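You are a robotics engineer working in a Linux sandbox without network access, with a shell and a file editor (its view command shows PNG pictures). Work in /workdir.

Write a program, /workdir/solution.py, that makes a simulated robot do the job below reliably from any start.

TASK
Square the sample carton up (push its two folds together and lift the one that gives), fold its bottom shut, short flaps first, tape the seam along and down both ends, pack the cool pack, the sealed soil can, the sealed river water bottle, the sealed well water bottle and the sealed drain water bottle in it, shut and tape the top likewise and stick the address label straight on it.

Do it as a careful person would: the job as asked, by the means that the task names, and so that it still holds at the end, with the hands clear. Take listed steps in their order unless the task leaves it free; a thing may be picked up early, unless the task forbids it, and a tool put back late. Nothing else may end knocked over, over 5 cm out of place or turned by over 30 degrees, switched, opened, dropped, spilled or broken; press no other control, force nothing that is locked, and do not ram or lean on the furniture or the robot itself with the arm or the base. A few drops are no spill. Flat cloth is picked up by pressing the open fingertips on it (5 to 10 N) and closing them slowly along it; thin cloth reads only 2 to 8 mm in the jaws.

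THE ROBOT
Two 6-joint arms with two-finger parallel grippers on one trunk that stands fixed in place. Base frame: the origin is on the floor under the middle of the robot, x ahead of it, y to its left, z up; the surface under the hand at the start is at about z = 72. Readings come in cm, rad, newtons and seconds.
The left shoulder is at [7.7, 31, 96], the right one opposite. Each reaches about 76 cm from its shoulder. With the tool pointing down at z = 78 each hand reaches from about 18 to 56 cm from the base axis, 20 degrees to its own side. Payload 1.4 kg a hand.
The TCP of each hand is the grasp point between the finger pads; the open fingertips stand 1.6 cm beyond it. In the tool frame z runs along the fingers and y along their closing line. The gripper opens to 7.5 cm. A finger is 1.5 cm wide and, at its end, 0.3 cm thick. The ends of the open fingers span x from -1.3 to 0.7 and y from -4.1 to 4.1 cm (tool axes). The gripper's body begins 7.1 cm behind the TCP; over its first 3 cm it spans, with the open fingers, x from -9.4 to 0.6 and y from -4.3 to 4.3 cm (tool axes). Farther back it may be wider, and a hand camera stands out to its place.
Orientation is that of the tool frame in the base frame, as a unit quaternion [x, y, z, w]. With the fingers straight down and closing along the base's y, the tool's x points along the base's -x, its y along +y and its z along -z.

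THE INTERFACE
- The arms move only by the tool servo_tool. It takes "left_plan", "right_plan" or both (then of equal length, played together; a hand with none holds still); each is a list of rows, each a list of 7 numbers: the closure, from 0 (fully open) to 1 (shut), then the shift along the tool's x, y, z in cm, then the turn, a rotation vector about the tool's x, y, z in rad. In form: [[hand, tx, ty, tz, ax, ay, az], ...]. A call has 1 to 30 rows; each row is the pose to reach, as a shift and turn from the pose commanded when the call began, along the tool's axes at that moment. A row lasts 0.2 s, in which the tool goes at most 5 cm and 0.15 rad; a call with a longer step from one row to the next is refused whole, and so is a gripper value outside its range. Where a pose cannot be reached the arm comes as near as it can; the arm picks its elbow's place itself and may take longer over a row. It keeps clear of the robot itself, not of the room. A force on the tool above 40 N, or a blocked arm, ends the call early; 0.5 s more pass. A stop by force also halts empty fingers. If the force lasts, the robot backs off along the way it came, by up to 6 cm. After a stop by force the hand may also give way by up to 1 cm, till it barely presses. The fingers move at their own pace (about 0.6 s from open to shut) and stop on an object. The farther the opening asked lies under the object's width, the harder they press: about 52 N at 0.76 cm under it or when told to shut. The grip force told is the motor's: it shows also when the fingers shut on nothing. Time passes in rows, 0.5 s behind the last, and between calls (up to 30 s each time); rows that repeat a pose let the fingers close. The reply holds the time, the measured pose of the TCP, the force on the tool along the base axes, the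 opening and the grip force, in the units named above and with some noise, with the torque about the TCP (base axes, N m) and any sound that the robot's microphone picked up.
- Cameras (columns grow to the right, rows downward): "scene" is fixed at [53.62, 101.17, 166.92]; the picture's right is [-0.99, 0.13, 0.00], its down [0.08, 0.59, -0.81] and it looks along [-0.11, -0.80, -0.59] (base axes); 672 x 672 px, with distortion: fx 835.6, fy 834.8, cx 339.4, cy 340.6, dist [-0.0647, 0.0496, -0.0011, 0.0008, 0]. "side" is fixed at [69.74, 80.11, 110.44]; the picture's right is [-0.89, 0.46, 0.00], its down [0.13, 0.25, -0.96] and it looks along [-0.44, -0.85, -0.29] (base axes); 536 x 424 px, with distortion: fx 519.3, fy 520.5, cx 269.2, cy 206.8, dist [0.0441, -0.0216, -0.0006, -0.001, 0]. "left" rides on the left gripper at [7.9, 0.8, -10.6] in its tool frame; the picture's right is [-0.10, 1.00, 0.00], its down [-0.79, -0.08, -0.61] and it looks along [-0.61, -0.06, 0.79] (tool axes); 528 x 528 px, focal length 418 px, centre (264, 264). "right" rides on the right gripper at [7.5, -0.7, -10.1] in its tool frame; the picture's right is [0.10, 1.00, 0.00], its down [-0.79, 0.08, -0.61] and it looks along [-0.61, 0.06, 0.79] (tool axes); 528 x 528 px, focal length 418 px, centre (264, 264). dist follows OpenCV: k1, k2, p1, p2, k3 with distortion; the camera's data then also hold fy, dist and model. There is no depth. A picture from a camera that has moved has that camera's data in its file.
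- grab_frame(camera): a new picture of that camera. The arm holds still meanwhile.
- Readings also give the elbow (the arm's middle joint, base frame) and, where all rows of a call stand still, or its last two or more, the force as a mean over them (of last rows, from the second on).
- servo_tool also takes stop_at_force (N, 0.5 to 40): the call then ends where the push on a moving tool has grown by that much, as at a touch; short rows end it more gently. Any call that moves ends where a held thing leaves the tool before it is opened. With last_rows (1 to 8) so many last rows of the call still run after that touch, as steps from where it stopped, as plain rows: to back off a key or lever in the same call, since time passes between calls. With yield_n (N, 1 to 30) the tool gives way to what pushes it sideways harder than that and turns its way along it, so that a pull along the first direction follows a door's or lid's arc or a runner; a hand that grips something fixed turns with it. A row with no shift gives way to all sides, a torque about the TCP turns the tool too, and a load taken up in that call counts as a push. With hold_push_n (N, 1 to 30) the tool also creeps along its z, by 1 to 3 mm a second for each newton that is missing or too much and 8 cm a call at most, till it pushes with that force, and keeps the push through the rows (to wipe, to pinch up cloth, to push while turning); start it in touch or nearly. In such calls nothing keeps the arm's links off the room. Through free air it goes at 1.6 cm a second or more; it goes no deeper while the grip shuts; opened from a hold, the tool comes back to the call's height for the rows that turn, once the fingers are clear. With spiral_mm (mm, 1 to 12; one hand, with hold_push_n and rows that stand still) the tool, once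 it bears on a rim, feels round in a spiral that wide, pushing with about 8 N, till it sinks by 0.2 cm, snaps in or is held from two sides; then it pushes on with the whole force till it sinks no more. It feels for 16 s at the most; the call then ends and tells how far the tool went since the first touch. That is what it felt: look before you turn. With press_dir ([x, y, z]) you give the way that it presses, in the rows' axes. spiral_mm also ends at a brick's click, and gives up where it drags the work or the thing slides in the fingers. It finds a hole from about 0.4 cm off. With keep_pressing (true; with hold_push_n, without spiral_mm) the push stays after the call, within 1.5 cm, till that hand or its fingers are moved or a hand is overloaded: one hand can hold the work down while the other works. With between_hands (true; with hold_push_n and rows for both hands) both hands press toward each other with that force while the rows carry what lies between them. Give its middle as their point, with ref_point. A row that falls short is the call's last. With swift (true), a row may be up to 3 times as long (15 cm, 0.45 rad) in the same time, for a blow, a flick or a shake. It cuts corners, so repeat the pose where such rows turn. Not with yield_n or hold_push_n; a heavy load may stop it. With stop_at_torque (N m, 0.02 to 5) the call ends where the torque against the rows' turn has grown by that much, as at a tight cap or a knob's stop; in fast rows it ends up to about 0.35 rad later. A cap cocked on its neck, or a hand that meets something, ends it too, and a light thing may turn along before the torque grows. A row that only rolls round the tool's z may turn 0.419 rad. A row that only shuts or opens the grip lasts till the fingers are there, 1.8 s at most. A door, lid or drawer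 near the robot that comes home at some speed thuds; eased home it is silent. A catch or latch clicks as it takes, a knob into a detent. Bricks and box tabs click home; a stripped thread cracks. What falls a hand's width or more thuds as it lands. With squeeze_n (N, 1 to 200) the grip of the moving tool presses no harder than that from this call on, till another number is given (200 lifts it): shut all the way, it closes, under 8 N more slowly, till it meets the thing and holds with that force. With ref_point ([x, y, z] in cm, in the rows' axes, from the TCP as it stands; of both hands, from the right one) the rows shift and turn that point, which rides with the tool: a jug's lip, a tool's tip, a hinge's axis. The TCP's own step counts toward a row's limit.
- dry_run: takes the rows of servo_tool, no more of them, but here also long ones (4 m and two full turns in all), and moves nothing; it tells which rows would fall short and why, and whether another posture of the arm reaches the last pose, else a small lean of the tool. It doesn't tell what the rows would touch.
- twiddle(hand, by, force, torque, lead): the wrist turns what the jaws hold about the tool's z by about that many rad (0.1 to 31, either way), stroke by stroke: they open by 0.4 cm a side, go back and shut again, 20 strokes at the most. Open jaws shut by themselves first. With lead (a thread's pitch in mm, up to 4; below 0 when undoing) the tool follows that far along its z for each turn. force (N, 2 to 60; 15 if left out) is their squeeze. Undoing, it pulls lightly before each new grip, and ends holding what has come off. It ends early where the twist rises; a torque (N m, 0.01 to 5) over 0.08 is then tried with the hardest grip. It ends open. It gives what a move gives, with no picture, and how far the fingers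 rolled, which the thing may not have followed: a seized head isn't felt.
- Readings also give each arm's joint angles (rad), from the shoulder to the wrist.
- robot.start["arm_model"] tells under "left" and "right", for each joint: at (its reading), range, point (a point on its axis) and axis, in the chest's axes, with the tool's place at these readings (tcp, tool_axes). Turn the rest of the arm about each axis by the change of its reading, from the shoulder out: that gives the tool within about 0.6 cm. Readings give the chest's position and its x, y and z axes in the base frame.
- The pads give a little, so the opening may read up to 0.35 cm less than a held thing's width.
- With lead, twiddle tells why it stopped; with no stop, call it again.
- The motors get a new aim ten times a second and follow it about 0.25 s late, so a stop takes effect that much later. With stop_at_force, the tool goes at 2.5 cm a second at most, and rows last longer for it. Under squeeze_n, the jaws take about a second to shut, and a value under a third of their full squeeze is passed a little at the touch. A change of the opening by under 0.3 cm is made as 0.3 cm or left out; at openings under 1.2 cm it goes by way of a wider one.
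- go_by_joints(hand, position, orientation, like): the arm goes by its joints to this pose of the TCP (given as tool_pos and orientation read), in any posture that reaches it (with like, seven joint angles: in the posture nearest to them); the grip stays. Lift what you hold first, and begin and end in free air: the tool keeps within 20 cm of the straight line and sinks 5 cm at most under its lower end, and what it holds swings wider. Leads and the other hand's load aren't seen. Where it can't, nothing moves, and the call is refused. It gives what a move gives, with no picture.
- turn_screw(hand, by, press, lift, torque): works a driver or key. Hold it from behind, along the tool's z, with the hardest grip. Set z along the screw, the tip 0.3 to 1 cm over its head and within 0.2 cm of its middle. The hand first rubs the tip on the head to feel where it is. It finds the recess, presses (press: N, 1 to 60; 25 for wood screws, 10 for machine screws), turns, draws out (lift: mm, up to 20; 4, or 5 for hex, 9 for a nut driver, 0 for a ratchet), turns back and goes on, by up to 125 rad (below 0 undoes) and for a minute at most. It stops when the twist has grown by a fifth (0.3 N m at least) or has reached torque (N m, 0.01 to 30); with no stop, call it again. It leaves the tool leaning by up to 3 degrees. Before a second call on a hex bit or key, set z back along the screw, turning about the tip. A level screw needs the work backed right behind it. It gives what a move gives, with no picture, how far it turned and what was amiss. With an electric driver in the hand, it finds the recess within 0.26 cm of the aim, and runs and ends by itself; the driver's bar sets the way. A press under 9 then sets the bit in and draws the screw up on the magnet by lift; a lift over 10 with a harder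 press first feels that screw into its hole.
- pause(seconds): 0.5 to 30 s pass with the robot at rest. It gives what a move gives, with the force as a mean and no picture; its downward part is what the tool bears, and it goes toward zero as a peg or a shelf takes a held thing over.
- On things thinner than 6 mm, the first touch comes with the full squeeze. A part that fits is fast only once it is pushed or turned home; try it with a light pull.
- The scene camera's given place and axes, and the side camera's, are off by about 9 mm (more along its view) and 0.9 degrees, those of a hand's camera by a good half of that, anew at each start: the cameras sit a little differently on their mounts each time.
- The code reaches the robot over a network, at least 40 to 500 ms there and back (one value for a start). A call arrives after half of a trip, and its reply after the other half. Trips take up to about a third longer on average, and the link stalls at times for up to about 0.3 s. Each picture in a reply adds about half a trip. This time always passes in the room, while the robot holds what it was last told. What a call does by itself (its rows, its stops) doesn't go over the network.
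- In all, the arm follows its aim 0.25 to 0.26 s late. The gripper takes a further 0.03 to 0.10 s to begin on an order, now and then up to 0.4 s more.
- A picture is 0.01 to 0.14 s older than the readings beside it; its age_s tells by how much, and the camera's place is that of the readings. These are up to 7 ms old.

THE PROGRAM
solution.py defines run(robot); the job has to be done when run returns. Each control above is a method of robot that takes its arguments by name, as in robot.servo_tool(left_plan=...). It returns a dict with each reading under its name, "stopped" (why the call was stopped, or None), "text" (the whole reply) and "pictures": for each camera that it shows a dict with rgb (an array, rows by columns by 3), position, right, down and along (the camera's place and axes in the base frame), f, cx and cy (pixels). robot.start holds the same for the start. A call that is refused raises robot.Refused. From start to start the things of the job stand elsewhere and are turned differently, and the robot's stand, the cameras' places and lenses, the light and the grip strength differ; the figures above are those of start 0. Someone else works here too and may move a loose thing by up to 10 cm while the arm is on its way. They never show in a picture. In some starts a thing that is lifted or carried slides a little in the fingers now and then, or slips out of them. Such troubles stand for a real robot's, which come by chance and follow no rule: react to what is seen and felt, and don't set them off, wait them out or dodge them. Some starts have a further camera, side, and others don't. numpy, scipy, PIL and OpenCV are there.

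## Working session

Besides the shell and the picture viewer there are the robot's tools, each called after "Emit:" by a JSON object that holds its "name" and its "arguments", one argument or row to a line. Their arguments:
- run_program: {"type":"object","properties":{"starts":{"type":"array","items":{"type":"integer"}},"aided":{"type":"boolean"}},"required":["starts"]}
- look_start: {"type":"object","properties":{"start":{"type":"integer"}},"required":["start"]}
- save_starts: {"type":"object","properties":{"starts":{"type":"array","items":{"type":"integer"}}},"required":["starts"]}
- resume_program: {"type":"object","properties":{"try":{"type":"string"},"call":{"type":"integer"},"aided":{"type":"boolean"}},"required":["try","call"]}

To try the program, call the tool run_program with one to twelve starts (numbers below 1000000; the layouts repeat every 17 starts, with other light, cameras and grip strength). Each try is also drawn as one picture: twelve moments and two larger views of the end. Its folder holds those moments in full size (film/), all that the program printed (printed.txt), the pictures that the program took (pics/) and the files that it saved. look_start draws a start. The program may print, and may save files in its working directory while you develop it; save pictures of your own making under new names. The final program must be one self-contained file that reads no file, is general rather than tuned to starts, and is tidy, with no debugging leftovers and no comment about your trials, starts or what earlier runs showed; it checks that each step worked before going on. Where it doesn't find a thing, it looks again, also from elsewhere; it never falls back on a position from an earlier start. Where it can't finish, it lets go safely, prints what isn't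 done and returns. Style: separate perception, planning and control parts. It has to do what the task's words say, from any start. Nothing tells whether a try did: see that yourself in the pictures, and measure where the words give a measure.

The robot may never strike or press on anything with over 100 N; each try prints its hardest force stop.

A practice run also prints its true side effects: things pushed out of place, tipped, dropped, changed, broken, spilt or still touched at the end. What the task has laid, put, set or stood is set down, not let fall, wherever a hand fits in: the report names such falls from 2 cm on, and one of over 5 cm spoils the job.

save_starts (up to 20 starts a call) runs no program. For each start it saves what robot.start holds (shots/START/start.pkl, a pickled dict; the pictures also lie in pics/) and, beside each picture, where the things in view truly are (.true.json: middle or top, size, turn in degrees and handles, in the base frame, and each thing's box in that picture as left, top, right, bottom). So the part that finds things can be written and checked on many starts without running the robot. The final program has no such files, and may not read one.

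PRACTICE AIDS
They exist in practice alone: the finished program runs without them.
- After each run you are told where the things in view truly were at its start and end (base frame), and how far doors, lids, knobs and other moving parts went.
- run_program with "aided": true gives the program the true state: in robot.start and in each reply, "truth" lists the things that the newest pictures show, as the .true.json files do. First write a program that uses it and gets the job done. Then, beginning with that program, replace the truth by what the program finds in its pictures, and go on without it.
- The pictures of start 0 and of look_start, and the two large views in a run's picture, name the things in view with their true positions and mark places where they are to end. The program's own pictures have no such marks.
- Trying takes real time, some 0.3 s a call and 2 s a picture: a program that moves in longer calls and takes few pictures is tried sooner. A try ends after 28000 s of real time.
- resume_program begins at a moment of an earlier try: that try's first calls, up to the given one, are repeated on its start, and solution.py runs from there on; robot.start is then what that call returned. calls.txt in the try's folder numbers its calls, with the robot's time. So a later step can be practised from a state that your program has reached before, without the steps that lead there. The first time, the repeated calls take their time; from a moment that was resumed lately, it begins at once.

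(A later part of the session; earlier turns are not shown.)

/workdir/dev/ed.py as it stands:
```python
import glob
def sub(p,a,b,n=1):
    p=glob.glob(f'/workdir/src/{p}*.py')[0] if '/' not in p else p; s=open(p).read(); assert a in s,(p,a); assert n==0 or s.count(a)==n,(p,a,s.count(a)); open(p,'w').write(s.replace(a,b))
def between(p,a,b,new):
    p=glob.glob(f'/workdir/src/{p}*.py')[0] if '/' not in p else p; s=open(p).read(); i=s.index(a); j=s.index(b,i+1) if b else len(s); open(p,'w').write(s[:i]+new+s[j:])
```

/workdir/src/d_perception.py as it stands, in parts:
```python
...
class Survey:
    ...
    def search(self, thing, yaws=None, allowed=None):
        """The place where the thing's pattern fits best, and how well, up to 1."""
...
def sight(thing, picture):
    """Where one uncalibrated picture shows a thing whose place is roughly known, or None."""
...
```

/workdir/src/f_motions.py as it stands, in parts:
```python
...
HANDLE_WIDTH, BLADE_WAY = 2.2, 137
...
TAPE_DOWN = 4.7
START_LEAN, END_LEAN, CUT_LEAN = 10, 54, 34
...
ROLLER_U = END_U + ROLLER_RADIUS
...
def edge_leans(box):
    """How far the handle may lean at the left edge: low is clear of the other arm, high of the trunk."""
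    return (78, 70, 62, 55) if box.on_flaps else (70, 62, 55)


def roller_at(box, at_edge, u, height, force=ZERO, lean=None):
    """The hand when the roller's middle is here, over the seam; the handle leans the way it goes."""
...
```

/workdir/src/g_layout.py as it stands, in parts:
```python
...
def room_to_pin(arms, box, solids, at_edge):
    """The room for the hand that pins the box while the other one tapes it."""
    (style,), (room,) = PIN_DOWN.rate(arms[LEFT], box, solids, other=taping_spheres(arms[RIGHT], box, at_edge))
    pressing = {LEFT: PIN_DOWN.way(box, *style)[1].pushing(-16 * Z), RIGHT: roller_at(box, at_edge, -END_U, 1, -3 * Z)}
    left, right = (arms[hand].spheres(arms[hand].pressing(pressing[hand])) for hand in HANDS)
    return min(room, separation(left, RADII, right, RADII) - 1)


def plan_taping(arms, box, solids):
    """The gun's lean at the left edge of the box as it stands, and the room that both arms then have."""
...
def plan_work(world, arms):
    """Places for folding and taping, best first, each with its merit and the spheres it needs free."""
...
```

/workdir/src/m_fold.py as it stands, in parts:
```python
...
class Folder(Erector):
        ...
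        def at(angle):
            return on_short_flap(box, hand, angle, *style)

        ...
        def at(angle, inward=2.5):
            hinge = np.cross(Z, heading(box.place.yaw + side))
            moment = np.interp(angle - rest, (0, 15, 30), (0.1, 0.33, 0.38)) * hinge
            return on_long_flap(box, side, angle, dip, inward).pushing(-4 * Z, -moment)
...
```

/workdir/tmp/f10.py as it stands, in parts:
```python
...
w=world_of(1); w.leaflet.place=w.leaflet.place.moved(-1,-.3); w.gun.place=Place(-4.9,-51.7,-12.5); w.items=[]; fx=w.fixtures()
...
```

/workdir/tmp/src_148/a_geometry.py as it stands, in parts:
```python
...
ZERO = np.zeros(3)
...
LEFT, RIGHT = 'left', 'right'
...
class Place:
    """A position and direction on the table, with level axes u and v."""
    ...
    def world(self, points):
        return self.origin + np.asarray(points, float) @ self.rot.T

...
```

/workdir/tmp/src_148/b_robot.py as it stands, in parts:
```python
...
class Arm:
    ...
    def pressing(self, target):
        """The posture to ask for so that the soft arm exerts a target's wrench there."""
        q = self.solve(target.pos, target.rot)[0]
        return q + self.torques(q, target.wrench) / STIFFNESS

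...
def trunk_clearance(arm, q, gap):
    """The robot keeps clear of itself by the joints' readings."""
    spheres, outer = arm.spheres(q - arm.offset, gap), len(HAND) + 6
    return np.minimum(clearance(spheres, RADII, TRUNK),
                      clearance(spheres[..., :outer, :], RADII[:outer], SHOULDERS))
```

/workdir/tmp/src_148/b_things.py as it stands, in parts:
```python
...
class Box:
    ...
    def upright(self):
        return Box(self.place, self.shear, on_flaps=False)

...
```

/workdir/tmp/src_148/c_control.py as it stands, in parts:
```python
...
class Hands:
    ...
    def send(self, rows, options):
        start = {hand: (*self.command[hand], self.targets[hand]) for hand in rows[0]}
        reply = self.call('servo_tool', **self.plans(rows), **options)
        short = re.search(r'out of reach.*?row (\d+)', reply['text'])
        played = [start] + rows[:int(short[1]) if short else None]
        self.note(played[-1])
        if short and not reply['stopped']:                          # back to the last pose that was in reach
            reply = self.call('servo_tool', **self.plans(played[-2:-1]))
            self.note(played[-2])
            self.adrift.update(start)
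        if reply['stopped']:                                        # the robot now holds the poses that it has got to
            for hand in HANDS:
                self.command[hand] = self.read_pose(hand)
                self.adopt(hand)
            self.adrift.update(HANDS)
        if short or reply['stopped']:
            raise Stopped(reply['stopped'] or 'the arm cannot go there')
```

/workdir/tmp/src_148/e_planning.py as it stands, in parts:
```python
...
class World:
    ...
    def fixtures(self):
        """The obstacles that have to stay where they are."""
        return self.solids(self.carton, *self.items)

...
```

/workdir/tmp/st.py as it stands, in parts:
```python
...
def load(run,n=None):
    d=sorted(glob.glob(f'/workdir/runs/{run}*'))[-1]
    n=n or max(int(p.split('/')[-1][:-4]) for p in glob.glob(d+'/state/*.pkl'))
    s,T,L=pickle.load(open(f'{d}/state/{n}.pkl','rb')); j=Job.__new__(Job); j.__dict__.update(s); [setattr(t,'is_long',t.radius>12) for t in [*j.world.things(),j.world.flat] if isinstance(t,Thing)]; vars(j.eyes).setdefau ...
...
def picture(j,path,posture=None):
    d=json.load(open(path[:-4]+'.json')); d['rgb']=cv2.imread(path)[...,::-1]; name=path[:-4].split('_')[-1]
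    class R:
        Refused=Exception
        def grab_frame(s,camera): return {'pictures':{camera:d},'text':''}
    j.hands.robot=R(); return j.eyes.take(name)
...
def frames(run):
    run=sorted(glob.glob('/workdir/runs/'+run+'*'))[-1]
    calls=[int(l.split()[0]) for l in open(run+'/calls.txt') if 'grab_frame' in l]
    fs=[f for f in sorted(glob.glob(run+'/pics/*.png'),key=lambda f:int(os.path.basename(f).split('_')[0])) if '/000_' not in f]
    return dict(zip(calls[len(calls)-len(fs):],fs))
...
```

```bash
cd /workdir; sed -n 190,250p src/f_motions.py; sed -n 1,25p src/m_fold.py; sed -n 92,200p src/m_fold.py
```

```text
                for off, up in ((4, 2), (0.5, 0))]
    return way


HOLD_SQUARE = {hand: Motion(hand, square_way(hand)) for hand in HANDS}
FOLD_SHORT = {hand: Motion(hand, short_flap_way(hand), (0, 20, 40, 55, 70), (0, 30, -30, 60, -60)) for hand in HANDS}
BACK_WALL = {hand: Motion(hand, back_wall(hand), (0, 25, 50, 70), (28, 40, 55), (0, 60, -60)) for hand in HANDS}

SKI = np.array([-4.95, 0, -1.2])         # the middle of the fingers' slanted edge


def ski(box, head, lean):
    """The fingers' slanted edge comes down across both short flaps, out of the way of the long flap that is next."""
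    rot, (first, _) = turn(box.place.u, lean) @ box.place.aim(head, 90 + 31.6), long_folds(box)
    aside = (-2.6 if box.angles[first] < BEGUN else 1.3) * sin(first)
    return [Target.tip(box.place.at(0, aside, box.top + height), rot, 0, SKI) for height in (10, -0.7)]


def on_long_flap(box, side, angle, dip=10, inward=2.5):
    """The hand that pinches a long flap at its left end and turns with it."""
    sign = 1 if side == FAR_SIDE else -1
    point = box.on_flap(side, angle, 5.8, sign * (HALF_LENGTH - 0.35 - inward))[0]
    return Target.tip(point, turn(box.place.u, sign * angle) @ box.place.aim(0, dip), 0)


def long_folds(box):
    """The long flaps in their order, and how far each is rolled.

    The first has to stay well folded, or the short flaps wedge it. At the lower box's far flap the wrist has less room.
    """
    return {FAR_SIDE: 75, NEAR_SIDE: 75} if box.on_flaps else {NEAR_SIDE: 75, FAR_SIDE: 60}


def roll_long(side):
    return lambda box, dip: [on_long_flap(box, side, 0, dip, -3).opened(4.5)] + [
        on_long_flap(box, side, angle, dip) for angle in (0, 40, long_folds(box)[side])]


def over_long_flap(box, side, angle, head, dip):
    """A fingertip on a long flap, and the way to push. The hand grows steeper, and so stiffer, as the flap sinks.

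    On the far flap the hand is open and rolled, so that its other finger comes down on the near flap last.
    """
    along, gap, roll = (6, 5.6, np.interp(angle, (50, 90), (-45, 0))) if side == FAR_SIDE else (3, 0, 0)
    point, push = box.on_flap(side, angle, 5.9, along, 0.4)
    rot = box.place.aim(head, np.interp(angle, (15, 90), (min(dip, 42), dip)), roll)
    return Target.tip(point, rot, gap, finger(1, gap)), push


def shut_long(side):
    return lambda box, *style: [over_long_flap(box, side, angle, *style)[0].raised(up)
                                for angle, up in ((15, 5), (15, 0), (90, 0))]


SKI_ON = Motion(RIGHT, ski, (0, 180), (0, 8, 15))
ROLL_LONG = {side: Motion(LEFT, roll_long(side), (12, 20, 28, 38, 48)) for side in (FAR_SIDE, NEAR_SIDE)}
ROLL_FIRST = Motion(LEFT, roll_long(FAR_SIDE), (12, 20, 28, 38), awkward=lambda dip: dip > 20)   # spares the near flap
SHUT_LONG = {LEFT: Motion(LEFT, shut_long(FAR_SIDE), (0,), (55, 48, 40)),
             RIGHT: Motion(RIGHT, shut_long(NEAR_SIDE), (145, 130, 110), (38, 46))}




def hold_force(box):
    """What keeps the flaps shut and the box in its place; a packed box helps with its weight."""
    return 16.0 if box.on_flaps else 12.5


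def crease_force(bent):
    """About what the fingertips need to bend a short flap so far from its rest."""
    return min(4.5, 0.16 * bent)


class Folder(Erector):
    """Folding the upper flaps shut, the short ones first."""

    SET = 0.53                           # the share of a fold that a crease keeps
    wedged = False                       # a long flap has jammed against the short ones

    def bend(self, hand, steps, holder):
        """Push a flap through (target, way to push, expected force) steps while the other hand holds against it."""
        hands, extra, lift = self.hands, 0.0, 0.5
        for target, push, force in steps:
            upward = Z - push[2] * push                             # along the flap, lest the fingertips slide down it
            force = np.clip(force + extra, 0, 7.5) * push + np.clip(lift, 0, 2) * upward
            hands.move(1.0, ramp=1.5, **{hand: target.pushing(force),
            raise Setback('a short flap does not stay folded')

    def pinch_long(self, side):
        """Take a long flap by its left end. Returns the hand's target at any angle of that flap."""
        hands, box = self.hands, self.world.carton
        motion = ROLL_FIRST if box.on_flaps and side == FAR_SIDE else ROLL_LONG[side]
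        (dip,), rest = self.style(motion, box, other=hands.spheres(RIGHT)), box.angles[side]
        outside = on_long_flap(box, side, rest, dip, -3.5).opened(4.5)
        self.travel(LEFT, outside)
        hands.move(1.2, left=on_long_flap(box, side, rest, dip).opened(4.5))
        hands.grip(LEFT, 0)
        if hands.gap(LEFT) < 0.12:
            raise Setback('a long flap is not in the fingers')

        def at(angle, inward=2.5):
            hinge = np.cross(Z, heading(box.place.yaw + side))
            moment = np.interp(angle - rest, (0, 15, 30), (0.1, 0.33, 0.38)) * hinge
            return on_long_flap(box, side, angle, dip, inward).pushing(-4 * Z, -moment)
        return at

    def finish_long(self, side, at, start):
        """Roll a pinched long flap on from this angle, and let it go."""
        hands, box = self.hands, self.world.carton
        fold = long_folds(box)[side]
        angles, rest = np.linspace(start, fold, 5), fold * self.SET
        for stretch in np.array_split(angles, 4 if box.on_flaps else 1):
            hands.move(1.0, 4.5, rest=2, left=[at(angle) for angle in stretch])
            rise = hands.lag(LEFT)[2]
            if box.on_flaps and rise > 2.4:                         # the empty box is turning with the flap
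                self.wedged, rest = True, max(0, rest - fold + stretch[-1] - math.degrees(rise / (2 * HALF_WIDTH)))
                break
        hands.move(1.0, 5, ramp=1.5, left=at(rest).slack())
        hands.grip(LEFT, 2.6)
        hands.move(1.2, left=at(rest, -4).slack().opened(2.6))
        self.world.carton.angles[side] = rest

    def trap_shorts(self, side):
        """Hold both short flaps down and trap them under a long flap."""
        hands, box = self.hands, self.world.carton
        above, down = self.way(SKI_ON, box, other=swept_by(self.arms[LEFT], self.way(ROLL_LONG[side], box)))
        self.park(LEFT)
        self.travel(RIGHT, above)
        hands.move(1.0, ramp=1.2, right=[down.raised(5), down.raised(2).pushing(-4 * Z, at=SKI)])
        hands.move(CREEP, rest=2, right=down.pushing(-7.5 * Z, at=SKI))
        force = np.clip(7.5 + 2.5 * hands.lag(RIGHT, SKI)[2], 4, 13)
        hands.move(right=down.pushing(-force * Z, at=SKI))
        box.angles[LEFT_END] = box.angles[RIGHT_END] = 88
        at = self.pinch_long(side)
        trapped = 48 if box.angles[(side + 180) % 360] < BEGUN else 38
        hands.move(1.0, 4.5, left=[at(angle) for angle in (15, 30, trapped)])
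        hands.move(1.2, right=[down.raised(4), above.raised(2)])
        self.finish_long(side, at, trapped + 4)

    def fold_longs(self):
        """Fold both long flaps so far that they lean in over the short ones."""
        first, second = long_folds(self.world.carton)
        if self.world.carton.angles[first] < BEGUN:
            self.fold_shorts()
            self.trap_shorts(first)
            self.find_box(2, 10)                                    # the hand may have brushed the other flap back
        if self.world.carton.angles[second] < BEGUN:
            if self.wedged and self.world.carton.on_flaps:
                self.trap_shorts(second)
            else:
                self.park(RIGHT)
                self.finish_long(second, self.pinch_long(second), 15)
        if min(self.find_box(2, 10).angles[side] for side in (first, second)) < BEGUN:
            raise Setback('a long flap does not stay folded')

    def shut_longs(self):
        """Press both long flaps down; then the left hand alone holds them, a finger on each."""
        hands, box, sides = self.hands, self.world.carton, {LEFT: FAR_SIDE, RIGHT: NEAR_SIDE}
        styles = {hand: self.style(SHUT_LONG[hand], box) for hand in HANDS}

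        def on(hand, angle, force=0.0):
            target, push = over_long_flap(box, sides[hand], angle, *styles[hand])
            return target.pushing(force * (push - OUTWARD[hand] * cos(angle) * box.place.u), at=finger(1, target.gap))

        rests = {hand: box.angles[side] for hand, side in sides.items()}
        stops = (0.08, 0.5), (0.38, 3), (0.65, 5.5), (0.84, 6.5), (1, 7)
        self.approach(**{hand: on(hand, max(18, rest - 25)).raised(5) for hand, rest in rests.items()})
        self.confirm_box(*HANDS)
        hands.move(**{hand: on(hand, max(18, rest - 25)) for hand, rest in rests.items()})
        hands.move(0.7 if min(rests.values()) < 70 else CREEP, **{
            hand: [on(hand, rest + share * (89 - rest), force) for share, force in stops]
            for hand, rest in rests.items()})
        if max(norm(hands.lag(hand)) for hand in HANDS) > 2.6:
            raise Setback('a long flap does not shut')
        hands.bear_down(LEFT, hold_force(box))
        hands.move(1.2, right=[on(RIGHT, 90), on(RIGHT, 90).backed(8)])
        box.angles = dict.fromkeys(SIDES, 90.0)
```

```bash
cd /workdir; cat tmp/r2.py; echo ----; cat tmp/r4.py; echo ----; sed -n 50,85p src/o_turn.py; echo ---; sed -n 160,240p src/n_tape.py
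```

```text
from st import *
import re
def lean_at(u,h,e): return np.interp(u, (-9, HANDOVER_U), (np.interp(h, (-TAPE_DOWN, -1), (END_LEAN, e)), START_LEAN))
def study(j,box,name):
    arms=j.arms; w=j.world; line=[]
    for e in (84,78,72,66,60):
        other=swept_by(arms[RIGHT],[roller_at(box,u,h,ZERO,lean_at(u,h,e)).opened(HANDLE_WIDTH) for u,h in ((HANDOVER_U, 1), (-2, 1), (-7, 1), (-ROLLER_U, 1),(-ROLLER_U, -2), (-ROLLER_U, -TAPE_DOWN))]+[seam_way(box)[-1].opened(HANDLE_WIDTH)],HELD_GUN.spheres)
        (style,),(room,)=PIN_DOWN.rate(arms[LEFT],box,w.solids(w.carton),other=other)
        pin=PIN_DOWN.way(box,*style)[1]
        ql=arms[LEFT].pressing(pin.pushing(-16*Z)); L=arms[LEFT].spheres(ql-arms[LEFT].offset)
        sep=[];tr=[];le=[]
        for u,h,f in ((-9.5,1,-7.5*Z),(-12.2,1,-6*Z),(-13,1,-6*Z),(-ROLLER_U,-2.3,6*X),(-ROLLER_U,-TAPE_DOWN,6*X)):
            t=roller_at(box,u,h,f,lean_at(u,h,e)); t=Target(t.pos,t.rot,t.gap,t.wrench+HELD_GUN.wrench(t.rot))
            q=arms[RIGHT].pressing(t); R=arms[RIGHT].spheres(q-arms[RIGHT].offset,2.2)
            sep.append(separation(L,RADII,R,RADII)); le.append(arms[RIGHT].leeway(q))
            c=[(min(clearance(R[i:i+1],RADII[i:i+1],[s]) ,9),i-len(HAND),k) for k,s in enumerate(TRUNK+SHOULDERS) for i in range(len(HAND)+6)]
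            tr.append(min(c))
        m=min(tr); line.append(f'{e}: room {room:.1f} sep {min(sep):.1f} t {m[0]:.1f}{m[1:]} l {min(le):.2f}')
    print(name,box.place.numbers,' | '.join(line))
for s in (122,126,129,131,135):
    run=f'/workdir/runs/146_start{s}'
    log=open(run+'/log.txt').read(); m=re.search(r'checkpoint (\d+) 6 fold',log)
    j,T=load(run.split('/')[-1],int(m[1])); b=j.world.carton.at(angles=[90]*4); study(j,b,run[-3:])
    if s==131:
        for p in ((40,-8,-52),(40,-8,-47),(38.3,-8.1,-43.6),(42,-8,-52),(40,-8,-60)): study(j,b.at(Place(*p)),'   ')
        study(j,b.at(Place(40,-8,-47)).upright(),'up ')
        print([(round(m,2),p.numbers) for m,p,z in plan_work(j.world,j.arms)][:12])
----
from st import *
j,T=load('146_start131',44); fs=frames('146_start131'); w=j.world
item=[t for t in w.items if 'cool' in t.name][0]; print(item.place.numbers)
j.eyes.hide_robot=lambda p:None
ims=[]
for n in (100,103,106,109):
    p=picture(j,fs[n]); yaws=item.place.yaw+np.arange(-12,13,3)
    survey=Survey([p],item.place.origin,6+item.radius); place,score=survey.search(item,yaws,norm(survey.points-item.place.origin[:2])<6)
    m,q=measure(item,place,[p]); print(n,p.pos,place.numbers,round(score,2),m.numbers,round(q,2))
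    im=cv2.imread(fs[n]); pal=np.random.RandomState(1).randint(0,255,(32,3)).astype(np.uint8)
    cl=cv2.resize(pal[p.classes],(528,528),interpolation=cv2.INTER_NEAREST)
    for o in placed_outlines(item,m.numbers):
        for x,y in proj(p,np.vstack(o[0])).reshape(-1,2): cv2.circle(im,(int(x),int(y)),2,(0,0,255),-1)
    ims.append(np.vstack([im[:330,100:430],cl[:330,100:430]]))
cv2.imwrite('/workdir/tmp/z.png',np.hstack(ims))
----
        if box.on_flaps:
            if min(self.rating(motion, box, work=swing_of(box))[1] for motion in TURN_OVER.values()) < 0.3:
                self.centre_box()
            self.lay_on_side()
        if self.world.carton.lying:
            self.set_upright()

    def centre_box(self):
        """Slide the box back to the work place, between a fingertip on each end wall."""
        hands = self.hands
        for _ in range(3):
            box = self.world.carton
            off = max(box.place.distance(self.work) / 2.2, abs(wrap(box.place.yaw - self.work.yaw)) / 7)
            if box.lying or off < 0.4 or off < 1 and plan_taping(self.arms, box, self.world.fixtures())[1] > 0:
                return
            goal = box.at(box.place.toward(self.work, min(1, 2.5 / off)))
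            styles = {hand: self.style(BACK_WALL[hand], box, work=box.panels()) for hand in HANDS}

            def clamp(at, index, squeeze=0.0, drag=ZERO):
                return {hand: BACK_WALL[hand].way(at, *styles[hand])[index].pushing(drag - sign * squeeze * at.place.u)
                        for hand, sign in OUTWARD.items()}

            weight = self.CARTON_WEIGHT + sum(item.weight for item in self.world.packed)
            self.approach(**clamp(box, 0))
            hands.move(0.6, **clamp(box, 1))
            hands.move(ramp=0.7, **clamp(box, 1, self.SQUEEZE))
            self.check_clamp()
            self.world.carton = goal
            drag = 0.3 * weight * unit(goal.place.origin - box.place.origin + 1e-6)
            hands.move(0.5, 2, **clamp(goal, 1, self.SQUEEZE, drag))
            hands.move(1.0, ramp=0.7, **{hand: [clamp(goal, 1)[hand], clamp(goal, 0)[hand]] for hand in HANDS})
            self.find_box(1, 3)

    def check_clamp(self):
        lag = self.hands.lag(RIGHT) - self.hands.lag(LEFT)
        if abs(lag @ self.world.carton.place.u) > 2.5 or norm(lag) > 4:
---

    def roll_down_left_end(self, top):
        """Bring the strip over the left edge and down the wall, and tip the gun till its blade cuts."""
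        push, level, self.firmness = self.WALL_FORCE * X, top - ROLLER_RADIUS, 1.0
        for u in np.arange(-END_U + 1, -END_U - 4, -0.6):
            if self.roll((u, top, -self.WALL_FORCE * Z))[1] < top - 0.7:
                break
        self.roll((-ROLLER_U - 0.4, level - 2.3, ZERO))
        wall, _ = self.roll((-ROLLER_U, level - 2.3, push), speed=CREEP)
        if self.hands.heard('snap'):
            raise Setback('the tape has torn')
        wall, _ = self.lay([(wall, level - depth, push) for depth in np.linspace(2, TAPE_DOWN - 0.4, 3)])
        end, sounds = level - TAPE_DOWN, ''
        for lean in np.arange(END_LEAN, CUT_LEAN - 7, -4):
            self.roll((wall, end, push, lean))
            sounds += self.hands.sounds
            if sounds.rfind('snap') > sounds.rfind('rip'):
                self.taped = True
                return self.roll((wall, end, ZERO, lean), (wall - 3, end, ZERO, lean), speed=1)
        raise Setback('the tape was not cut')

    def tape_seam(self):
        """With the flaps held shut: run the tape up the right end, along the seam and down the left end."""
        hands, box, press = self.hands, self.world.carton, -self.TOP_FORCE * Z
        holder = hands.targets[LEFT].slack()
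        self.at_edge, _ = plan_taping(self.arms, box, self.world.fixtures())
        above, pin = self.way(PIN_DOWN, box, other=taping_spheres(self.arms[RIGHT], box, self.at_edge))
        self.travel(RIGHT, roller_at(box, self.at_edge, ROLLER_U + 4, -TAPE_DOWN), without=(self.world.gun,))
        edge, top = self.roll_up_right_end()
        self.lay([(u, top, press - 0.7 * X) for u in np.linspace(edge - 1, HANDOVER_U, 5)])
        self.awkward = self.awkward[:-1]
        self.roll((HANDOVER_U, top, max(1, 1.3 / self.firmness) * press))
        hands.move(1.2, left=[holder, holder.raised(4).shifted(-5 * box.place.u), above, pin.raised(1.5)])
        hands.move(CREEP, left=[pin, pin.pushing(-3 * Z)])
        if hands.lag(LEFT)[2] < -1.2:
            raise Setback('the carton is not under the finger')
        hands.bear_down(LEFT, hold_force(box))
        _, top = self.lay([(u, top, press) for u in np.linspace(HANDOVER_U, -END_U + 2, 11)])
        self.roll_down_left_end(top)
        hands.move(1.2, left=[pin, above, above.raised(5)])
        self.park(LEFT)
        hands.move(1.5, right=hands.targets[RIGHT].raised(TAPE_DOWN + 5))

    def looks_shut(self, *hands):
        shut = self.world.carton = self.world.carton.at(angles=[90] * 4)
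        box = self.find_box(2, 4, hands, or_else=shut.sprung())
        if min(box.angles[FAR_SIDE], box.angles[NEAR_SIDE]) > 76:
            self.world.carton = box.at(angles=[90] * 4)
        return self.world.carton is not box

    def seal(self):
        """Shut the long flaps and tape them; then see that they stay shut by themselves."""
        if not self.taped:
            if not self.stage_gun():
                raise Setback('the tape gun cannot be taken')
            self.shut_longs()
            if not self.looks_shut(RIGHT):
                raise Setback('a long flap has slipped from under the fingers')
            self.take_gun()
            self.tape_seam()
            self.lay_gun()
        self.park(*HANDS)
        shut, self.taped = self.looks_shut(*HANDS), False
        if not shut:
            raise Setback('the tape does not hold')
```

```bash
cd /workdir/dev; python3 - <<'EOF'
from ed import *
sub('f_',"SKI = np.array([-4.95, 0, -1.2])         # the middle of the fingers' slanted edge\n","SKI = np.array([-4.95, 0, -1.2])         # the middle of the fingers' slanted edge\nHALF_SHUT, BEGUN = 44, 16                # from these angles on a short and a long flap count as folded\n")
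EOF
cd /workdir; dev/build; awk 'length>120' dev/sol.py | wc -l; python3 -m pyflakes dev/sol.py 2>&1 | head; cat src/z_job.py; cat dev/build
```

```text
0
python3.13: No module named pyflakes


class Job(Labeller):
    """The whole job. Each step goes by what was last seen, so that it can be begun again after a setback."""

    TRIES = 6

    def __init__(self, robot):
        super().__init__(robot)
        self.flat_place, self.steps_done = None, 0

    def steps(self):
        return [('find everything on the table', self.survey),
                ('make room', self.make_room),
                ('square the carton up', self.open_carton),
                ('stand it up', self.stand_up),
                ('fold the short bottom flaps', self.fold_shorts),
                ('fold the long bottom flaps', self.fold_longs),
                ('tape the bottom', self.seal),
                ('turn the box over', self.turn_over),
                ('pack the samples', self.fill_box),
                ('fold the short top flaps', self.fold_shorts),
                ('fold the long top flaps', self.fold_longs),
                ('tape the top', self.seal),
                ('take the label', self.take_label),
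                ('stick the label on', self.stick_label),
                ('put the tape gun back', self.tidy_up)]

    def make_room(self):
        """Lay the gun ready, choose where to work and clear that space."""
        self.stage_gun()
        self.flat_place, self.work, self.zone = plan_layout(self.world, self.arms)
        self.clear(self.zone)
        self.park(*HANDS)

    def fill_box(self):
        self.zone = NO_SPHERES
        self.pack()

    def tidy_up(self):
        """Return the gun; if the box stands on its place, that is slid aside first."""
        world = self.world
        if clearance(world.carton.place.world(FOOTPRINT), 0.0, world.gun.solids(world.gun_home)) < 0:
            self.work = plan_last_place(world, self.arms)
            self.centre_box()
            self.park(*HANDS)
        self.return_gun()

    def let_go(self):
        """Come out of whatever the hands were doing, put down what they hold, and park."""
        hands, world, carton = self.hands, self.world, self.world.carton
        with suppress(Setback):
            hands.relax(*HANDS)
        if self.holds_gun() and hands.gap(RIGHT) < 1:
            self.lose_gun()
        if carton is not world.flat:
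            world.carton = carton.at(angles=[0] * 4)                # flaps may spring up
        try:
            for hand in (RIGHT, LEFT):
                self.withdraw(hand)
            if self.holds_gun():
                self.park(LEFT)
                self.lay_gun()
            elif any(load.weight for load in hands.loads.values()):
                self.regain(self.carry)
            self.park(*HANDS)
        finally:
            world.carton = carton

    def take_step(self, name, step):
        """Returns whether the step has worked, at once or after setbacks."""
        for attempt in range(self.TRIES):
            try:
                if attempt:
                    self.let_go()
                if attempt and self.steps_done:
                    self.find_carton()
                if self.steps_done > 1:
                    self.check_things()
                    self.clear(self.zone)
                needs_centring = self.steps_done > 5 and step != self.turn_over and self.world.label_waiting
                if needs_centring and attempt not in (2, 4):        # in case it is the centring that fails
                    self.centre_box()
                step()
                return True
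            except Setback as setback:
                print(f'Setback while trying to {name}: {setback}')
        return False

    def run(self):
        for name, step in self.steps()[self.steps_done:]:
            if not self.take_step(name, step):
                break
            self.steps_done += 1
        with suppress(Setback):
            self.let_go()
            if self.world.gun_home and misplacement(self.world.gun.place, self.world.gun_home) > 0.9:
                self.return_gun()
        with suppress(Setback):
            self.let_go()
        left = [name for name, _ in self.steps()[self.steps_done:]]
        print('Not done: ' + '; '.join(left) if left else 'The carton is packed, taped and labelled.')


def run(robot):
    Job(robot).run()
#!/bin/bash
# builds dev/sol.py from src; "build final" also writes solution.py
cat /workdir/src/[a-z]_*.py > /workdir/dev/sol.py
if [ "$1" = final ]; then cp /workdir/dev/sol.py /workdir/solution.py; else cp /workdir/dev/stub.py /workdir/solution.py; fi
python3 -m py_compile /workdir/dev/sol.py
python3 /workdir/dev/dups.py
```

```bash
cd /workdir/tmp; cat > r5.py <<'EOF'
from st import *
import re,time
for s in (122,126,129,131,135):
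    run=f'/workdir/runs/146_start{s}'
    log=open(run+'/log.txt').read(); m=re.search(r'checkpoint (\d+) 6 fold',log)
    j,T=load(run.split('/')[-1],int(m[1])); b=j.world.carton.at(angles=[90]*4); w=j.world
    t=time.time()
    print(s,b.place.numbers,np.round(plan_taping(j.arms,b,w.fixtures()),2),'up',np.round(plan_taping(j.arms,b.upright(),w.fixtures()),2),'open',np.round(plan_taping(j.arms,j.world.carton.at(angles=[0]*4),w.fixtures()),2),round(time.time()-t,1))
    if s==131:
        for p in ((40,-8,-52),(40,-8,-47),(38.3,-8.1,-43.6),(42,-8,-52),(40,-8,-60)): print('   ',p,np.round(plan_taping(j.arms,b.at(Place(*p)),w.fixtures()),2),np.round(plan_taping(j.arms,b.at(Place(*p)).upright(),w.fixtures()),2))
        t=time.time(); print([(round(m,2),p.numbers) for m,p,z in plan_work(j.world,j.arms)][:6],time.time()-t)
EOF
python3 r5.py; cat > r6.py <<'EOF'
from st import *
j,T=load('146_start131',44); fs=frames('146_start131'); w=j.world
item=[t for t in w.items if 'cool' in t.name][0]; print(item.place.numbers)
for n in (100,103,106,109):
    p=picture(j,fs[n]); print(n, sight(item,p) if True else None)
EOF
../dev/show sight; python3 r6.py
```

```text
122 [ 37.5 -16.7 -58.9] [78.   0.7] up [62.   1.8] open [78.   0.7] 0.4
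126 [ 37.  -10.5 -58.8] [78.   0.9] up [62.   2.2] open [78.   0.9] 0.3
129 [ 39.4 -10.7 -51.9] [78.   1.3] up [62.   2.1] open [78.   1.3] 0.4
131 [ 39.8  -9.9 -49.9] [55.   1.7] up [55.   1.7] open [55.   1.7] 0.3
    (40, -8, -52) [70.   1.2] [70.  1.]
    (40, -8, -47) [55.   1.2] [55.   1.2]
    (38.3, -8.1, -43.6) [55.  -0.6] [55.  -0.6]
    (42, -8, -52) [78.   1.7] [70.   1.2]
    (40, -8, -60) [78.  -0.3] [70.   1.1]
[(np.float64(1.23), array([ 40.,  -8., -52.])), (np.float64(1.2), array([ 40., -10., -52.])), (np.float64(1.08), array([ 38., -12., -60.])), (np.float64(0.89), array([ 42.,  -8., -52.])), (np.float64(0.55), array([ 40., -12., -60.])), (np.float64(0.55), array([ 40., -12., -52.]))] 5.865308523178101
135 [ 37.4 -21.4 -57.4] [70.   0.8] up [70.   0.8] open [70.   0.8] 0.4
# d_perception.py
def sight(thing, picture):
    """Where one uncalibrated picture shows a thing whose place is roughly known, or None."""
    yaws = thing.place.yaw + np.arange(-12, 13, 3) if thing.period else None
    survey = Survey([picture], thing.place.origin, 6 + thing.radius)
    place, score = survey.search(thing, yaws, norm(survey.points - thing.place.origin[:2]) < 6)
    if score < (0.3 if thing.period else 0.55):
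        return None
    fits = [measure(thing, start, [picture]) for start in (place, thing.place)]     # a sheen may mislead the search
    place, quality = max(fits, key=lambda fit: fit[1])
    return place if quality > 0.6 else None
[ 52.7   3.5 132.9]
100 <sol.Place object at 0x7f0956d49b00>
103 <sol.Place object at 0x7f09568a06e0>
106 <sol.Place object at 0x7f09568a06e0>
109 <sol.Place object at 0x7f0956d49b00>
```

```bash
cd /workdir; sed -n 275,335p src/f_motions.py; sed -n 40,95p src/g_layout.py; cat > tmp/r6.py <<'EOF'
from st import *
j,T=load('146_start131',44); fs=frames('146_start131'); w=j.world
item=[t for t in w.items if 'cool' in t.name][0]; print(item.place.numbers)
j.eyes.hide_robot=lambda p:None
for n in (100,103,106,109):
    p=picture(j,fs[n]); r=sight(item,p); print(n, r and r.numbers)
EOF
cd tmp; python3 r6.py
```

```text
             for hold in handle_hold(aim(head, dip, roll))] + [
    Target.tip(ROLLER + beyond * heading(BLADE_WAY) - below * Z, aim(BLADE_WAY, dip, 180), 2 * ROLLER_RADIUS + 2.2)
    for dip, beyond, below in ((108, 1.0, 0.9), (100, 1.4, 0.5), (94, 1.6, 0.3), (88, 1.7, 0.2))]
TAPE_DOWN = 4.7
START_LEAN, END_LEAN, CUT_LEAN = 10, 54, 34
END_U = HALF_LENGTH + BOARD / 2
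ROLLER_U = END_U + ROLLER_RADIUS
HANDOVER_U = 3.5                         # from here on the tape holds the flaps


def in_hand(grip, points):
    return (points - grip.pos) @ grip.rot


HELD_ROLLER = in_hand(GUN_GRIP, ROLLER)
HELD_GUN = Load(4.0, in_hand(GUN_GRIP, 2.5 * X), np.c_[in_hand(GUN_GRIP, GUN_SPHERES[:, :3]), GUN_SPHERES[:, 3]])


def on_gun(place, hold):
    return Target(place.world(hold.pos + GUN_MID * Z), place.rot @ hold.rot, hold.gap)


def edge_leans(box):
    """How far the handle may lean at the left edge: low is clear of the other arm, high of the trunk."""
    return (78, 70, 62, 55) if box.on_flaps else (70, 62, 55)


def roller_at(box, at_edge, u, height, force=ZERO, lean=None):
    """The hand when the roller's middle is here, over the seam; the handle leans the way it goes."""
    if lean is None:
        lean = np.interp(u, (-9, HANDOVER_U), (np.interp(height, (-TAPE_DOWN, -1), (END_LEAN, at_edge)), START_LEAN))
    axes = box.place.rot @ np.array([sin(lean) * X - cos(lean) * Z, cos(lean) * X + sin(lean) * Z, -Y]).T
    target = Target.tip(box.place.at(u, 0, box.top + height), axes @ GUN_GRIP.rot, 0, HELD_ROLLER)
    return target.pushing(box.place.rot @ force, at=HELD_ROLLER)


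def seam_way(box, at_edge):
    return [roller_at(box, at_edge, *stop) for stop in (
        (ROLLER_U + 3, -TAPE_DOWN), (ROLLER_U, 4), (HANDOVER_U, 1), (-2, 1), (-7, 1), (-ROLLER_U, 1),
        (-ROLLER_U, -2), (-ROLLER_U, -TAPE_DOWN), (-ROLLER_U - 1, -TAPE_DOWN, ZERO, CUT_LEAN))]


def taping_spheres(arm, box, at_edge):
    """The right arm and the gun on their way beyond the handover."""
    return swept_by(arm, [target.opened(HANDLE_WIDTH) for target in seam_way(box, at_edge)[2:]], HELD_GUN.spheres)


def pin_down(box, u, head, dip, roll):
    return [Target.tip(box.place.at(u, 5.8, box.top + height), box.place.aim(head, dip, roll), 0) for height in (4, 0)]


TAPE_SEAM = Motion(RIGHT, lambda box: seam_way(box, edge_leans(box)[0]))
PIN_DOWN = Motion(LEFT, pin_down, (-4.5, -6, -7.5), (-50, -35, -20), (35, 26), (-40, 0, -80))

# Turning over. The box is taken between a fingertip on each end wall, beside its centre of mass, and swings onto
# its far wall. From there it is raised by a flap.

SWING = (-4.0, 11.85), (0.0, 17.7), (1.2, 12.35)                    # the fingertips' way, as (v, height)


def after_swing(place):
                   + [motion.rate(arms[motion.hand], box, fixtures, places)[1]
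                      for motion in (*HOLD_SQUARE.values(), FOLD_SHORT[LEFT])], 0)
    best = (np.minimum(rooms, 2.5) + swings @ [0.03, 0.08]).argmax()
    return places[best], rooms[best]


def room_to_pin(arms, box, solids, at_edge):
    """The room for the hand that pins the box while the other one tapes it."""
    (style,), (room,) = PIN_DOWN.rate(arms[LEFT], box, solids, other=taping_spheres(arms[RIGHT], box, at_edge))
    pressing = {LEFT: PIN_DOWN.way(box, *style)[1].pushing(-16 * Z), RIGHT: roller_at(box, at_edge, -END_U, 1, -3 * Z)}
    left, right = (arms[hand].spheres(arms[hand].pressing(pressing[hand])) for hand in HANDS)
    return min(room, separation(left, RADII, right, RADII) - 1)


def plan_taping(arms, box, solids):
    """The gun's lean at the left edge of the box as it stands, and the room that both arms then have."""
    arm, plans = arms[RIGHT], []
    for at_edge in edge_leans(box):
        ends = [roller_at(box, at_edge, *stop) for stop in ((-ROLLER_U, 1, -2 * Z), (-ROLLER_U, -2, 6 * X),
                                                            (-ROLLER_U - 3, -TAPE_DOWN, ZERO, CUT_LEAN))]
        to_trunk = trunk_clearance(arm, np.array([arm.pressing(target) for target in ends]), HANDLE_WIDTH).min()
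        plans.append((at_edge, min(to_trunk - 1.2, room_to_pin(arms, box, solids, at_edge))))
    return max(plans, key=lambda plan: min(plan[1], 0.8) + plan[0] / 100)


def plan_work(world, arms):
    """Places for folding and taping, best first, each with its merit and the spheres it needs free."""
    fixtures, floor = world.fixtures(), patch((-12.5, 12.5), (-12.5, 9), 3.0, 2.6)
    places = [Place(*numbers) for numbers in grid(np.arange(38, 55, 2), np.arange(-28, 1, 2), (-45, -52, -60))]
    places = [place for place in places if world.table.inset(place.world(floor)).min() > 0
              and clearance(place.world(floor), 0.0, fixtures) > 1.5]
    box, rooms = Box(HOME, 90), np.full(len(places), 3.0)
    turning = [(motion, {'work': swing_of(box)}) for motion in TURN_OVER.values()]
    for subject, steps in ((box.upright(), [(REACH_IN, {})] + box_steps(box.upright())),
                           (box, box_steps(box) + turning),
                           ((after_swing(HOME), box.upright()), [(RAISE_BOX[RIGHT], {})])):
        for motion, conditions in steps:
            taping = motion is TAPE_SEAM                            # the gun is then in the hand
            solids = world.solids(world.carton, *world.items, *[world.gun] * taping)
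            if places:
                ease_there = motion.rate(arms[motion.hand], subject, solids, places, **conditions)[1]
                rooms = np.minimum(rooms, ease_there + 1.0 * taping)
                places, rooms = list(itertools.compress(places, rooms > -1)), rooms[rooms > -1]
    for taped in (box, box.upright()):
        rooms = np.minimum(rooms, [room_to_pin(arms, taped.at(at), fixtures, edge_leans(taped)[0]) for at in places])
    plans = []
    for place, room in zip(places, rooms):
        near = [beside for other, beside in zip(places, rooms)
                if other.yaw == place.yaw and other.distance(place) < 2.5]
        holding, room_there = plan_holding(world, arms, place)
        room = min(room_there, 0.6 * room + 0.4 * np.mean((near + [-1] * 4)[:5]))   # the box is never quite in place
        zone = np.vstack([as_spheres(place.world(floor), BERTH), as_spheres(holding.world(FOOTPRINT), BERTH),
                          TURN_OVER[LEFT].sweep(box.at(place), (0, 22, 0)),
                          TURN_OVER[RIGHT].sweep(box.at(place), (50, 45, 30))])
        plans.append((min(room, 2) + 0.2 * room - 0.3 * len(in_the_way(world, zone)), place, zone))
    return sorted(plans, key=lambda plan: -plan[0])
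[ 52.7   3.5 132.9]
100 [ 52.9   3.4 132.7]
103 [ 52.7   3.1 132.3]
106 [ 52.8   3.2 132.3]
109 [ 52.7   3.1 132.3]
```

```bash
cd /workdir/tmp; cat > r5.py <<'EOF'
from st import *
import re,time,glob
def detail(arms,box,solids):
    arm=arms[RIGHT]; out=[]
    for at_edge in edge_leans(box):
        ends = [roller_at(box, at_edge, *stop) for stop in ((-ROLLER_U, 1, -2 * Z), (-ROLLER_U, -2, 6 * X),(-ROLLER_U - 3, -TAPE_DOWN, ZERO, CUT_LEAN))]
        tt = trunk_clearance(arm, np.array([arm.pressing(target) for target in ends]), HANDLE_WIDTH)
        out.append(f'{at_edge}: t{np.round(tt,1)} p{room_to_pin(arms, box, solids, at_edge):.1f}')
    return ' | '.join(out)
for run in sorted(glob.glob('/workdir/runs/146_start*')):
    log=open(run+'/log.txt').read()
    for step in (6,11):
        m=re.search(rf'checkpoint (\d+) {step} fold',log)
        if not m: continue
        j,T=load(run.split('/')[-1],int(m[1])); b=j.world.carton.at(angles=[90]*4); w=j.world
        print(run[-3:],step,b.place.numbers,plan_taping(j.arms,b,w.fixtures())[0],detail(j.arms,b,w.fixtures()), 'CANNOT' if 'cannot go' in log else '')
EOF
python3 r5.py
```

```text
119 6 [ 39.5 -16.7 -60.7] 78 78: t[4.6 5.6 9. ] p2.4 | 70: t[4.9 5.9 9. ] p1.4 | 62: t[5.5 6.4 9. ] p0.9 | 55: t[6.3 7.1 9. ] p0.9 
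119 11 [ 40.1 -15.7 -57.4] 70 70: t[3.9 2.3 5.1] p2.7 | 62: t[4.8 4.2 5.1] p2.7 | 55: t[5.8 5.9 5.1] p2.4 
120 6 [ 39.6 -13.  -58.5] 78 78: t[5.4 6.6 9.3] p2.4 | 70: t[5.9 7.1 9.3] p1.9 | 62: t[6.7 7.6 9.3] p0.9 | 55: t[7.2 8.1 9.3] p0.9 
120 11 [ 42.6 -11.1 -57.1] 70 70: t[4.2 4.1 5.9] p2.7 | 62: t[5.9 5.4 5.9] p2.4 | 55: t[7.3 6.4 5.9] p1.7 
121 6 [ 38.6 -16.7 -58.2] 78 78: t[2.6 3.7 8.2] p2.7 | 70: t[3.1 4.2 8.2] p2.4 | 62: t[3.8 4.9 8.2] p1.7 | 55: t[4.9 5.7 8.2] p1.1 
121 11 [ 40.3 -15.6 -58. ] 70 70: t[3.4 2.1 4.7] p2.7 | 62: t[5.3 4.  4.7] p2.7 | 55: t[6.2 5.6 4.7] p2.3 
122 6 [ 37.5 -16.7 -58.9] 78 78: t[1.9 2.9 7.1] p2.7 | 70: t[2.3 3.3 7.1] p2.4 | 62: t[3.  4.  7.1] p1.8 | 55: t[4.  4.8 7.1] p1.1 
122 11 [ 38.8 -16.1 -58.5] 62 70: t[3.  1.2 4. ] p2.7 | 62: t[3.9 3.2 4. ] p2.7 | 55: t[4.9 4.8 4. ] p2.4 
124 6 [ 37.9 -13.5 -62.7] 78 78: t[4.5 5.7 8. ] p1.7 | 70: t[5.  6.2 8. ] p1.0 | 62: t[5.7 6.7 8. ] p0.3 | 55: t[6.6 7.4 8. ] p0.2 
124 11 [ 39.2 -13.3 -65.1] 70 70: t[3.8 3.6 5.1] p2.3 | 62: t[5.6 5.  5.1] p1.7 | 55: t[7.  6.1 5.1] p0.8 
126 6 [ 37.  -10.5 -58.8] 78 78: t[2.8 4.1 6.3] p0.9 | 70: t[3.3 4.4 6.3] p1.0 | 62: t[4.1 5.1 6.3] p0.9 | 55: t[4.8 5.7 6.3] p0.9 
126 11 [ 37.7 -10.  -59.5] 62 70: t[3.4 1.7 4.4] p2.1 | 62: t[4.7 3.6 4.4] p2.1 | 55: t[5.4 5.2 4.4] p2.4 
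127 6 [ 38.9 -18.  -58.6] 78 78: t[3.8 4.9 9.5] p2.7 | 70: t[4.3 5.5 9.5] p2.4 | 62: t[5.1 6.2 9.5] p1.6 | 55: t[6.2 7.  9.5] p1.1 
127 11 [ 40.9 -15.7 -58.4] 70 70: t[4.  3.6 5.6] p2.7 | 62: t[5.8 5.  5.6] p2.3 | 55: t[7.3 6.1 5.6] p2.3 
128 6 [ 41.9 -16.4 -56.1] 78 78: t[ 5.   6.3 10.9] p2.4 | 70: t[ 5.6  6.9 10.9] p2.4 | 62: t[ 6.6  7.7 10.9] p1.4 | 55: t[ 7.7  8.5 10.9] p1.0 
128 11 [ 42.2 -15.2 -60.3] 70 70: t[3.9 3.7 5.9] p2.7 | 62: t[5.7 5.  5.9] p2.1 | 55: t[7.2 6.  5.9] p0.9 
129 6 [ 39.4 -10.7 -51.9] 78 78: t[2.5 3.5 7.2] p2.7 | 70: t[2.8 3.9 7.2] p2.7 | 62: t[3.4 4.5 7.2] p2.4 | 55: t[4.3 5.2 7.2] p1.8 
129 11 [ 40.5  -9.4 -51.1] 62 70: t[2.9 1.5 4.1] p2.9 | 62: t[4.1 3.5 4.1] p2.9 | 55: t[4.9 4.7 4.1] p2.7 
131 6 [ 39.8  -9.9 -49.9] 55 78: t[1.  2.  6.1] p2.7 | 70: t[1.3 2.4 6.1] p2.7 | 62: t[1.9 3.  6.1] p2.4 | 55: t[2.9 3.8 6.1] p2.2 CANNOT
133 6 [ 41.  -14.6 -60.2] 78 78: t[ 6.   7.2 10.1] p2.2 | 70: t[ 6.6  7.8 10.1] p0.7 | 62: t[ 7.3  8.2 10.1] p0.5 | 55: t[ 7.9  8.7 10.1] p0.7 
133 11 [ 42.1 -13.8 -59.9] 70 70: t[3.4 3.2 5.5] p2.7 | 62: t[5.3 4.5 5.5] p2.4 | 55: t[6.8 5.6 5.5] p0.9 
135 6 [ 37.4 -21.4 -57.4] 70 78: t[1.4 2.6 7.2] p2.7 | 70: t[2.  3.2 7.2] p2.7 | 62: t[3.  3.9 7.2] p2.4 | 55: t[4.  4.7 7.2] p2.3 
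135 11 [ 39.3 -20.2 -63.9] 70 70: t[4.5 3.6 5.7] p2.5 | 62: t[6.3 5.4 5.7] p2.1 | 55: t[7.3 6.6 5.7] p1.3 
```

```bash
cd /workdir; cat dev/devrun.py | head -80; ls dev; head -5 runs/148_start140/calls.txt; ls runs/148_start140; ls runs | tail -20
```

```text
"""dev harness: logging, checkpoints, truth. dev/todo.py: RESUME=(try,call) or None; main(job)"""
import sys,os,glob,pickle,shutil,traceback,time
import sol
from sol import *
np.set_printoptions(precision=1,suppress=True,linewidth=200)
class Done(BaseException): pass
class S: score=None; n=0; truth={}; last={}; job=None; free=[]; pics=False; watch=False; shown={}; at=np.zeros(5)
short=lambda n:n.replace('sample ','').replace('sealed ','').replace('red ','').replace('carton leaflet','leaflet')
def note(r):
    if 'truth' in r: S.last={short(x['name']):x for x in r['truth']}; S.truth.update(S.last)
f=lambda v,n=1:','.join(f'{x:.{n}f}' for x in v)
def where():
    fr=[x for x in traceback.extract_stack() if x.filename.endswith(('sol.py','todo.py')) and x.name not in ('call','send','play','move','follow','grip','take','relax','settle','travel','main','<lambda>')]
    return f'{fr[-1].name}:{fr[-1].lineno}' if fr else 'todo'
_call,_send=Hands.call,Hands.send
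def call(s,name,**k):
    S.n+=1; r=_call(s,name,**k); note(r); S.reply=r
    if name=='go_by_joints': print(f'#{S.n} anchor',k['hand'],s.lag(k['hand']),r['stopped'],r['text'][:0])
    if name=='grab_frame' and S.pics: print(f'#{S.n} pic',k['camera'],where())
    return r
def send(s,rows,opt):
    err=''
    try: _send(s,rows,opt)
    except Stopped as e: err='STOP '+str(e)[:90]; raise
    finally:
        out=[]
        for h,(_,_,g) in rows[-1].items():
            p=s.pose(h); out.append(f"{h[0].upper()} {f(g.point(),0)} e{f(p.point()-g.point())} a{np.degrees(norm(to_rotvec(p.rot@g.rot.T))):.0f} g{s.gap(h):.1f}"+(f' F{f(g.wrench[:3],0)}' if g.wrench.any() else ''))
            if not g.wrench.any() and not s.loads[h].weight and not err: S.free.append((h,s.arms[h].solve(*s.command[h])[0],s.read_joints(h),s.drag[h].copy(),where()))
            if h==RIGHT and s.loads[h].weight>3 and isinstance(S.job.world.carton,Box): b=S.job.world.carton; out.append('roller '+f(b.place.local(p.point(HELD_ROLLER))-b.top*Z)+roller_truth(b))
        x=[l[:110] for l in S.reply['text'].split('\n') if not l.startswith(('t:','stops so far','stopped in','left_','right_','chest','left joints allow','right joints allow','head pan'))]
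        print(f'#{S.n}',where(),' | '.join(out),err,*x)
        if S.watch and 'carton' in S.last: flaps(True)
Hands.call,Hands.send=call,send
_take=Packer.take_item
def take_item(s,c): print('carry',c.item.name,c.hand,c.dip,c.shift,round(c.pick_head),c.foot,c.set_head,round(c.merit,1),c.final); return _take(s,c)
Packer.take_item=take_item
mark=lambda r:[r['t']/20,*r['left_tool_pos'],*r['right_tool_pos'],*r['left_orientation'],*r['right_orientation']]
def lookup(r):
    best=(9e9,)
    for p in sorted(glob.glob('/workdir/runs/*/state/index.txt')):
        for l in open(p):
            n,*m=map(float,l.split()); d=norm(np.array(m)-mark(r))
            if d<best[0]+.002: best=d,p.replace('index.txt',f'{int(n)}.pkl'),int(n)
    print('resume',best); assert best[0]<6,best; return best[1:]
def checkpoint(tag=''):
    os.makedirs('state',exist_ok=True); h=S.job.hands; r,h.robot=h.robot,None; h.reading={k:v for k,v in h.reading.items() if k!='pictures'}
    pickle.dump((S.job.__dict__,S.truth,S.last),open(f'state/{S.n}.pkl','wb')); h.robot=r
    open('state/index.txt','a').write(' '.join(map(str,[S.n,*mark(h.reading)]))+'\n'); print(f'== checkpoint {S.n} {tag} t={h.reading["t"]:.0f}')
def snap(cam='scene'): S.job.hands.call('grab_frame',camera=cam)
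def say(*a): print(*a); print(*a,file=S.out)
def off(thing):
    x=S.truth.get(thing.name)
    if x is None or thing.place is None: return np.full(3,np.nan)
    d=thing.place.numbers-[*x['centre'][:2],x['yaw']]; return np.r_[d[:2],wrap(d[2],thing.period) if thing.period else 0]
def flaps(news=False):
    c=S.truth['carton']; s=f"   T {c['centre']} yaw {c['yaw']:.0f} tilt {c['tilt']}{'' if 'carton' in S.last else ' (old)'} |"
    for k,x in sorted(S.last.items()):
        if 'now' in x and k.startswith('carton'):
            w=k.split()[1:]; key=w[0][0].upper()+w[1][0]
            if not news or abs(S.shown.get(key,0)-x['now'])>1.5: s+=' '+key+f"={x['now']:.0f}"; S.shown[key]=x['now']
    now=np.r_[c['centre'],c['yaw']/4,c['tilt']/4]
    if not news or not s.endswith('|') or norm(now-S.at)>.35: print(s); S.at=now
def upgrade(w):
    for t in [*w.things(),w.flat]:
        if isinstance(t,Thing): t.is_long=t.radius>12
    for b in w.bottles:
        if not isinstance(b,Bottle): p=b.place; b.__class__=Bottle; b.__init__(b.name,{'r':BLUE,'w':GREEN,'d':RED}[b.name[0]]); b.place=p
def run(robot):
    for n in ('todo','sol'): shutil.copy(f'/workdir/dev/{n}.py',f'{n}_copy.py')
    S.out=sys.stdout; sys.stdout=open('log.txt','w',buffering=1)
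    import todo
    try:
        cls=getattr(sol,'Job',Worker)
        if robot.start.get('t',1)>0.01:
            p,n=lookup(robot.start); d,S.truth,S.last=pickle.load(open(p,'rb'))
            S.job=cls.__new__(cls); S.job.__dict__.update(d); S.job.hands.robot=robot; S.n=n; upgrade(S.job.world); c=S.job.world.carton; S.job.hands.__dict__.setdefault('adrift',set()); vars(S.job.eyes).setdefault('greys',{k:np.array([.04,-.09,0]) for k in S.job.eyes.told_mounts}); S.job.__dict__.setdefault('last_seen',c if c is S.job.world.flat else c.at())
        else: S.job=cls(robot); note(robot.start)
        todo.main(S.job)
    except Done: pass
__pycache__
arm.py
at.py
base.py
build
bundle
col.py
crop.py
ctl.py
devrun.py
dry.py
dups.py
ed.py
exp.py
fold.py
gun.py
kin.py
lg
lq
mont.py
resume.txt
show
sol.py
stub.py
summ
todo.py
todo_main.py
1 5.9 s servo_tool
2 6.1 s grab_frame
3 11.8 s servo_tool
4 11.9 s grab_frame
5 14.3 s servo_tool
calls.txt
film
film.png
pics
printed.txt
solution.py
146_start127
146_start128
146_start129
146_start131
146_start133
146_start135
147_start124
148_start136
148_start138
148_start140
148_start141
148_start142
148_start143
148_start145
148_start146
148_start147
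148_start148
148_start149
148_start151
149_start140
```

Emit:
{"name": "save_starts", "arguments": {
  "starts": [137,144,153,155]
}}

```text
shots/137: start.pkl, pics/000_scene.true.json, pics/000_right.true.json, pics/000_left.true.json, pics/000_side.true.json
shots/144: start.pkl, pics/000_scene.true.json, pics/000_right.true.json, pics/000_left.true.json, pics/000_side.true.json
shots/153: start.pkl, pics/000_scene.true.json, pics/000_right.true.json, pics/000_left.true.json, pics/000_side.true.json
shots/155: start.pkl, pics/000_scene.true.json, pics/000_right.true.json, pics/000_left.true.json, pics/000_side.true.json
```

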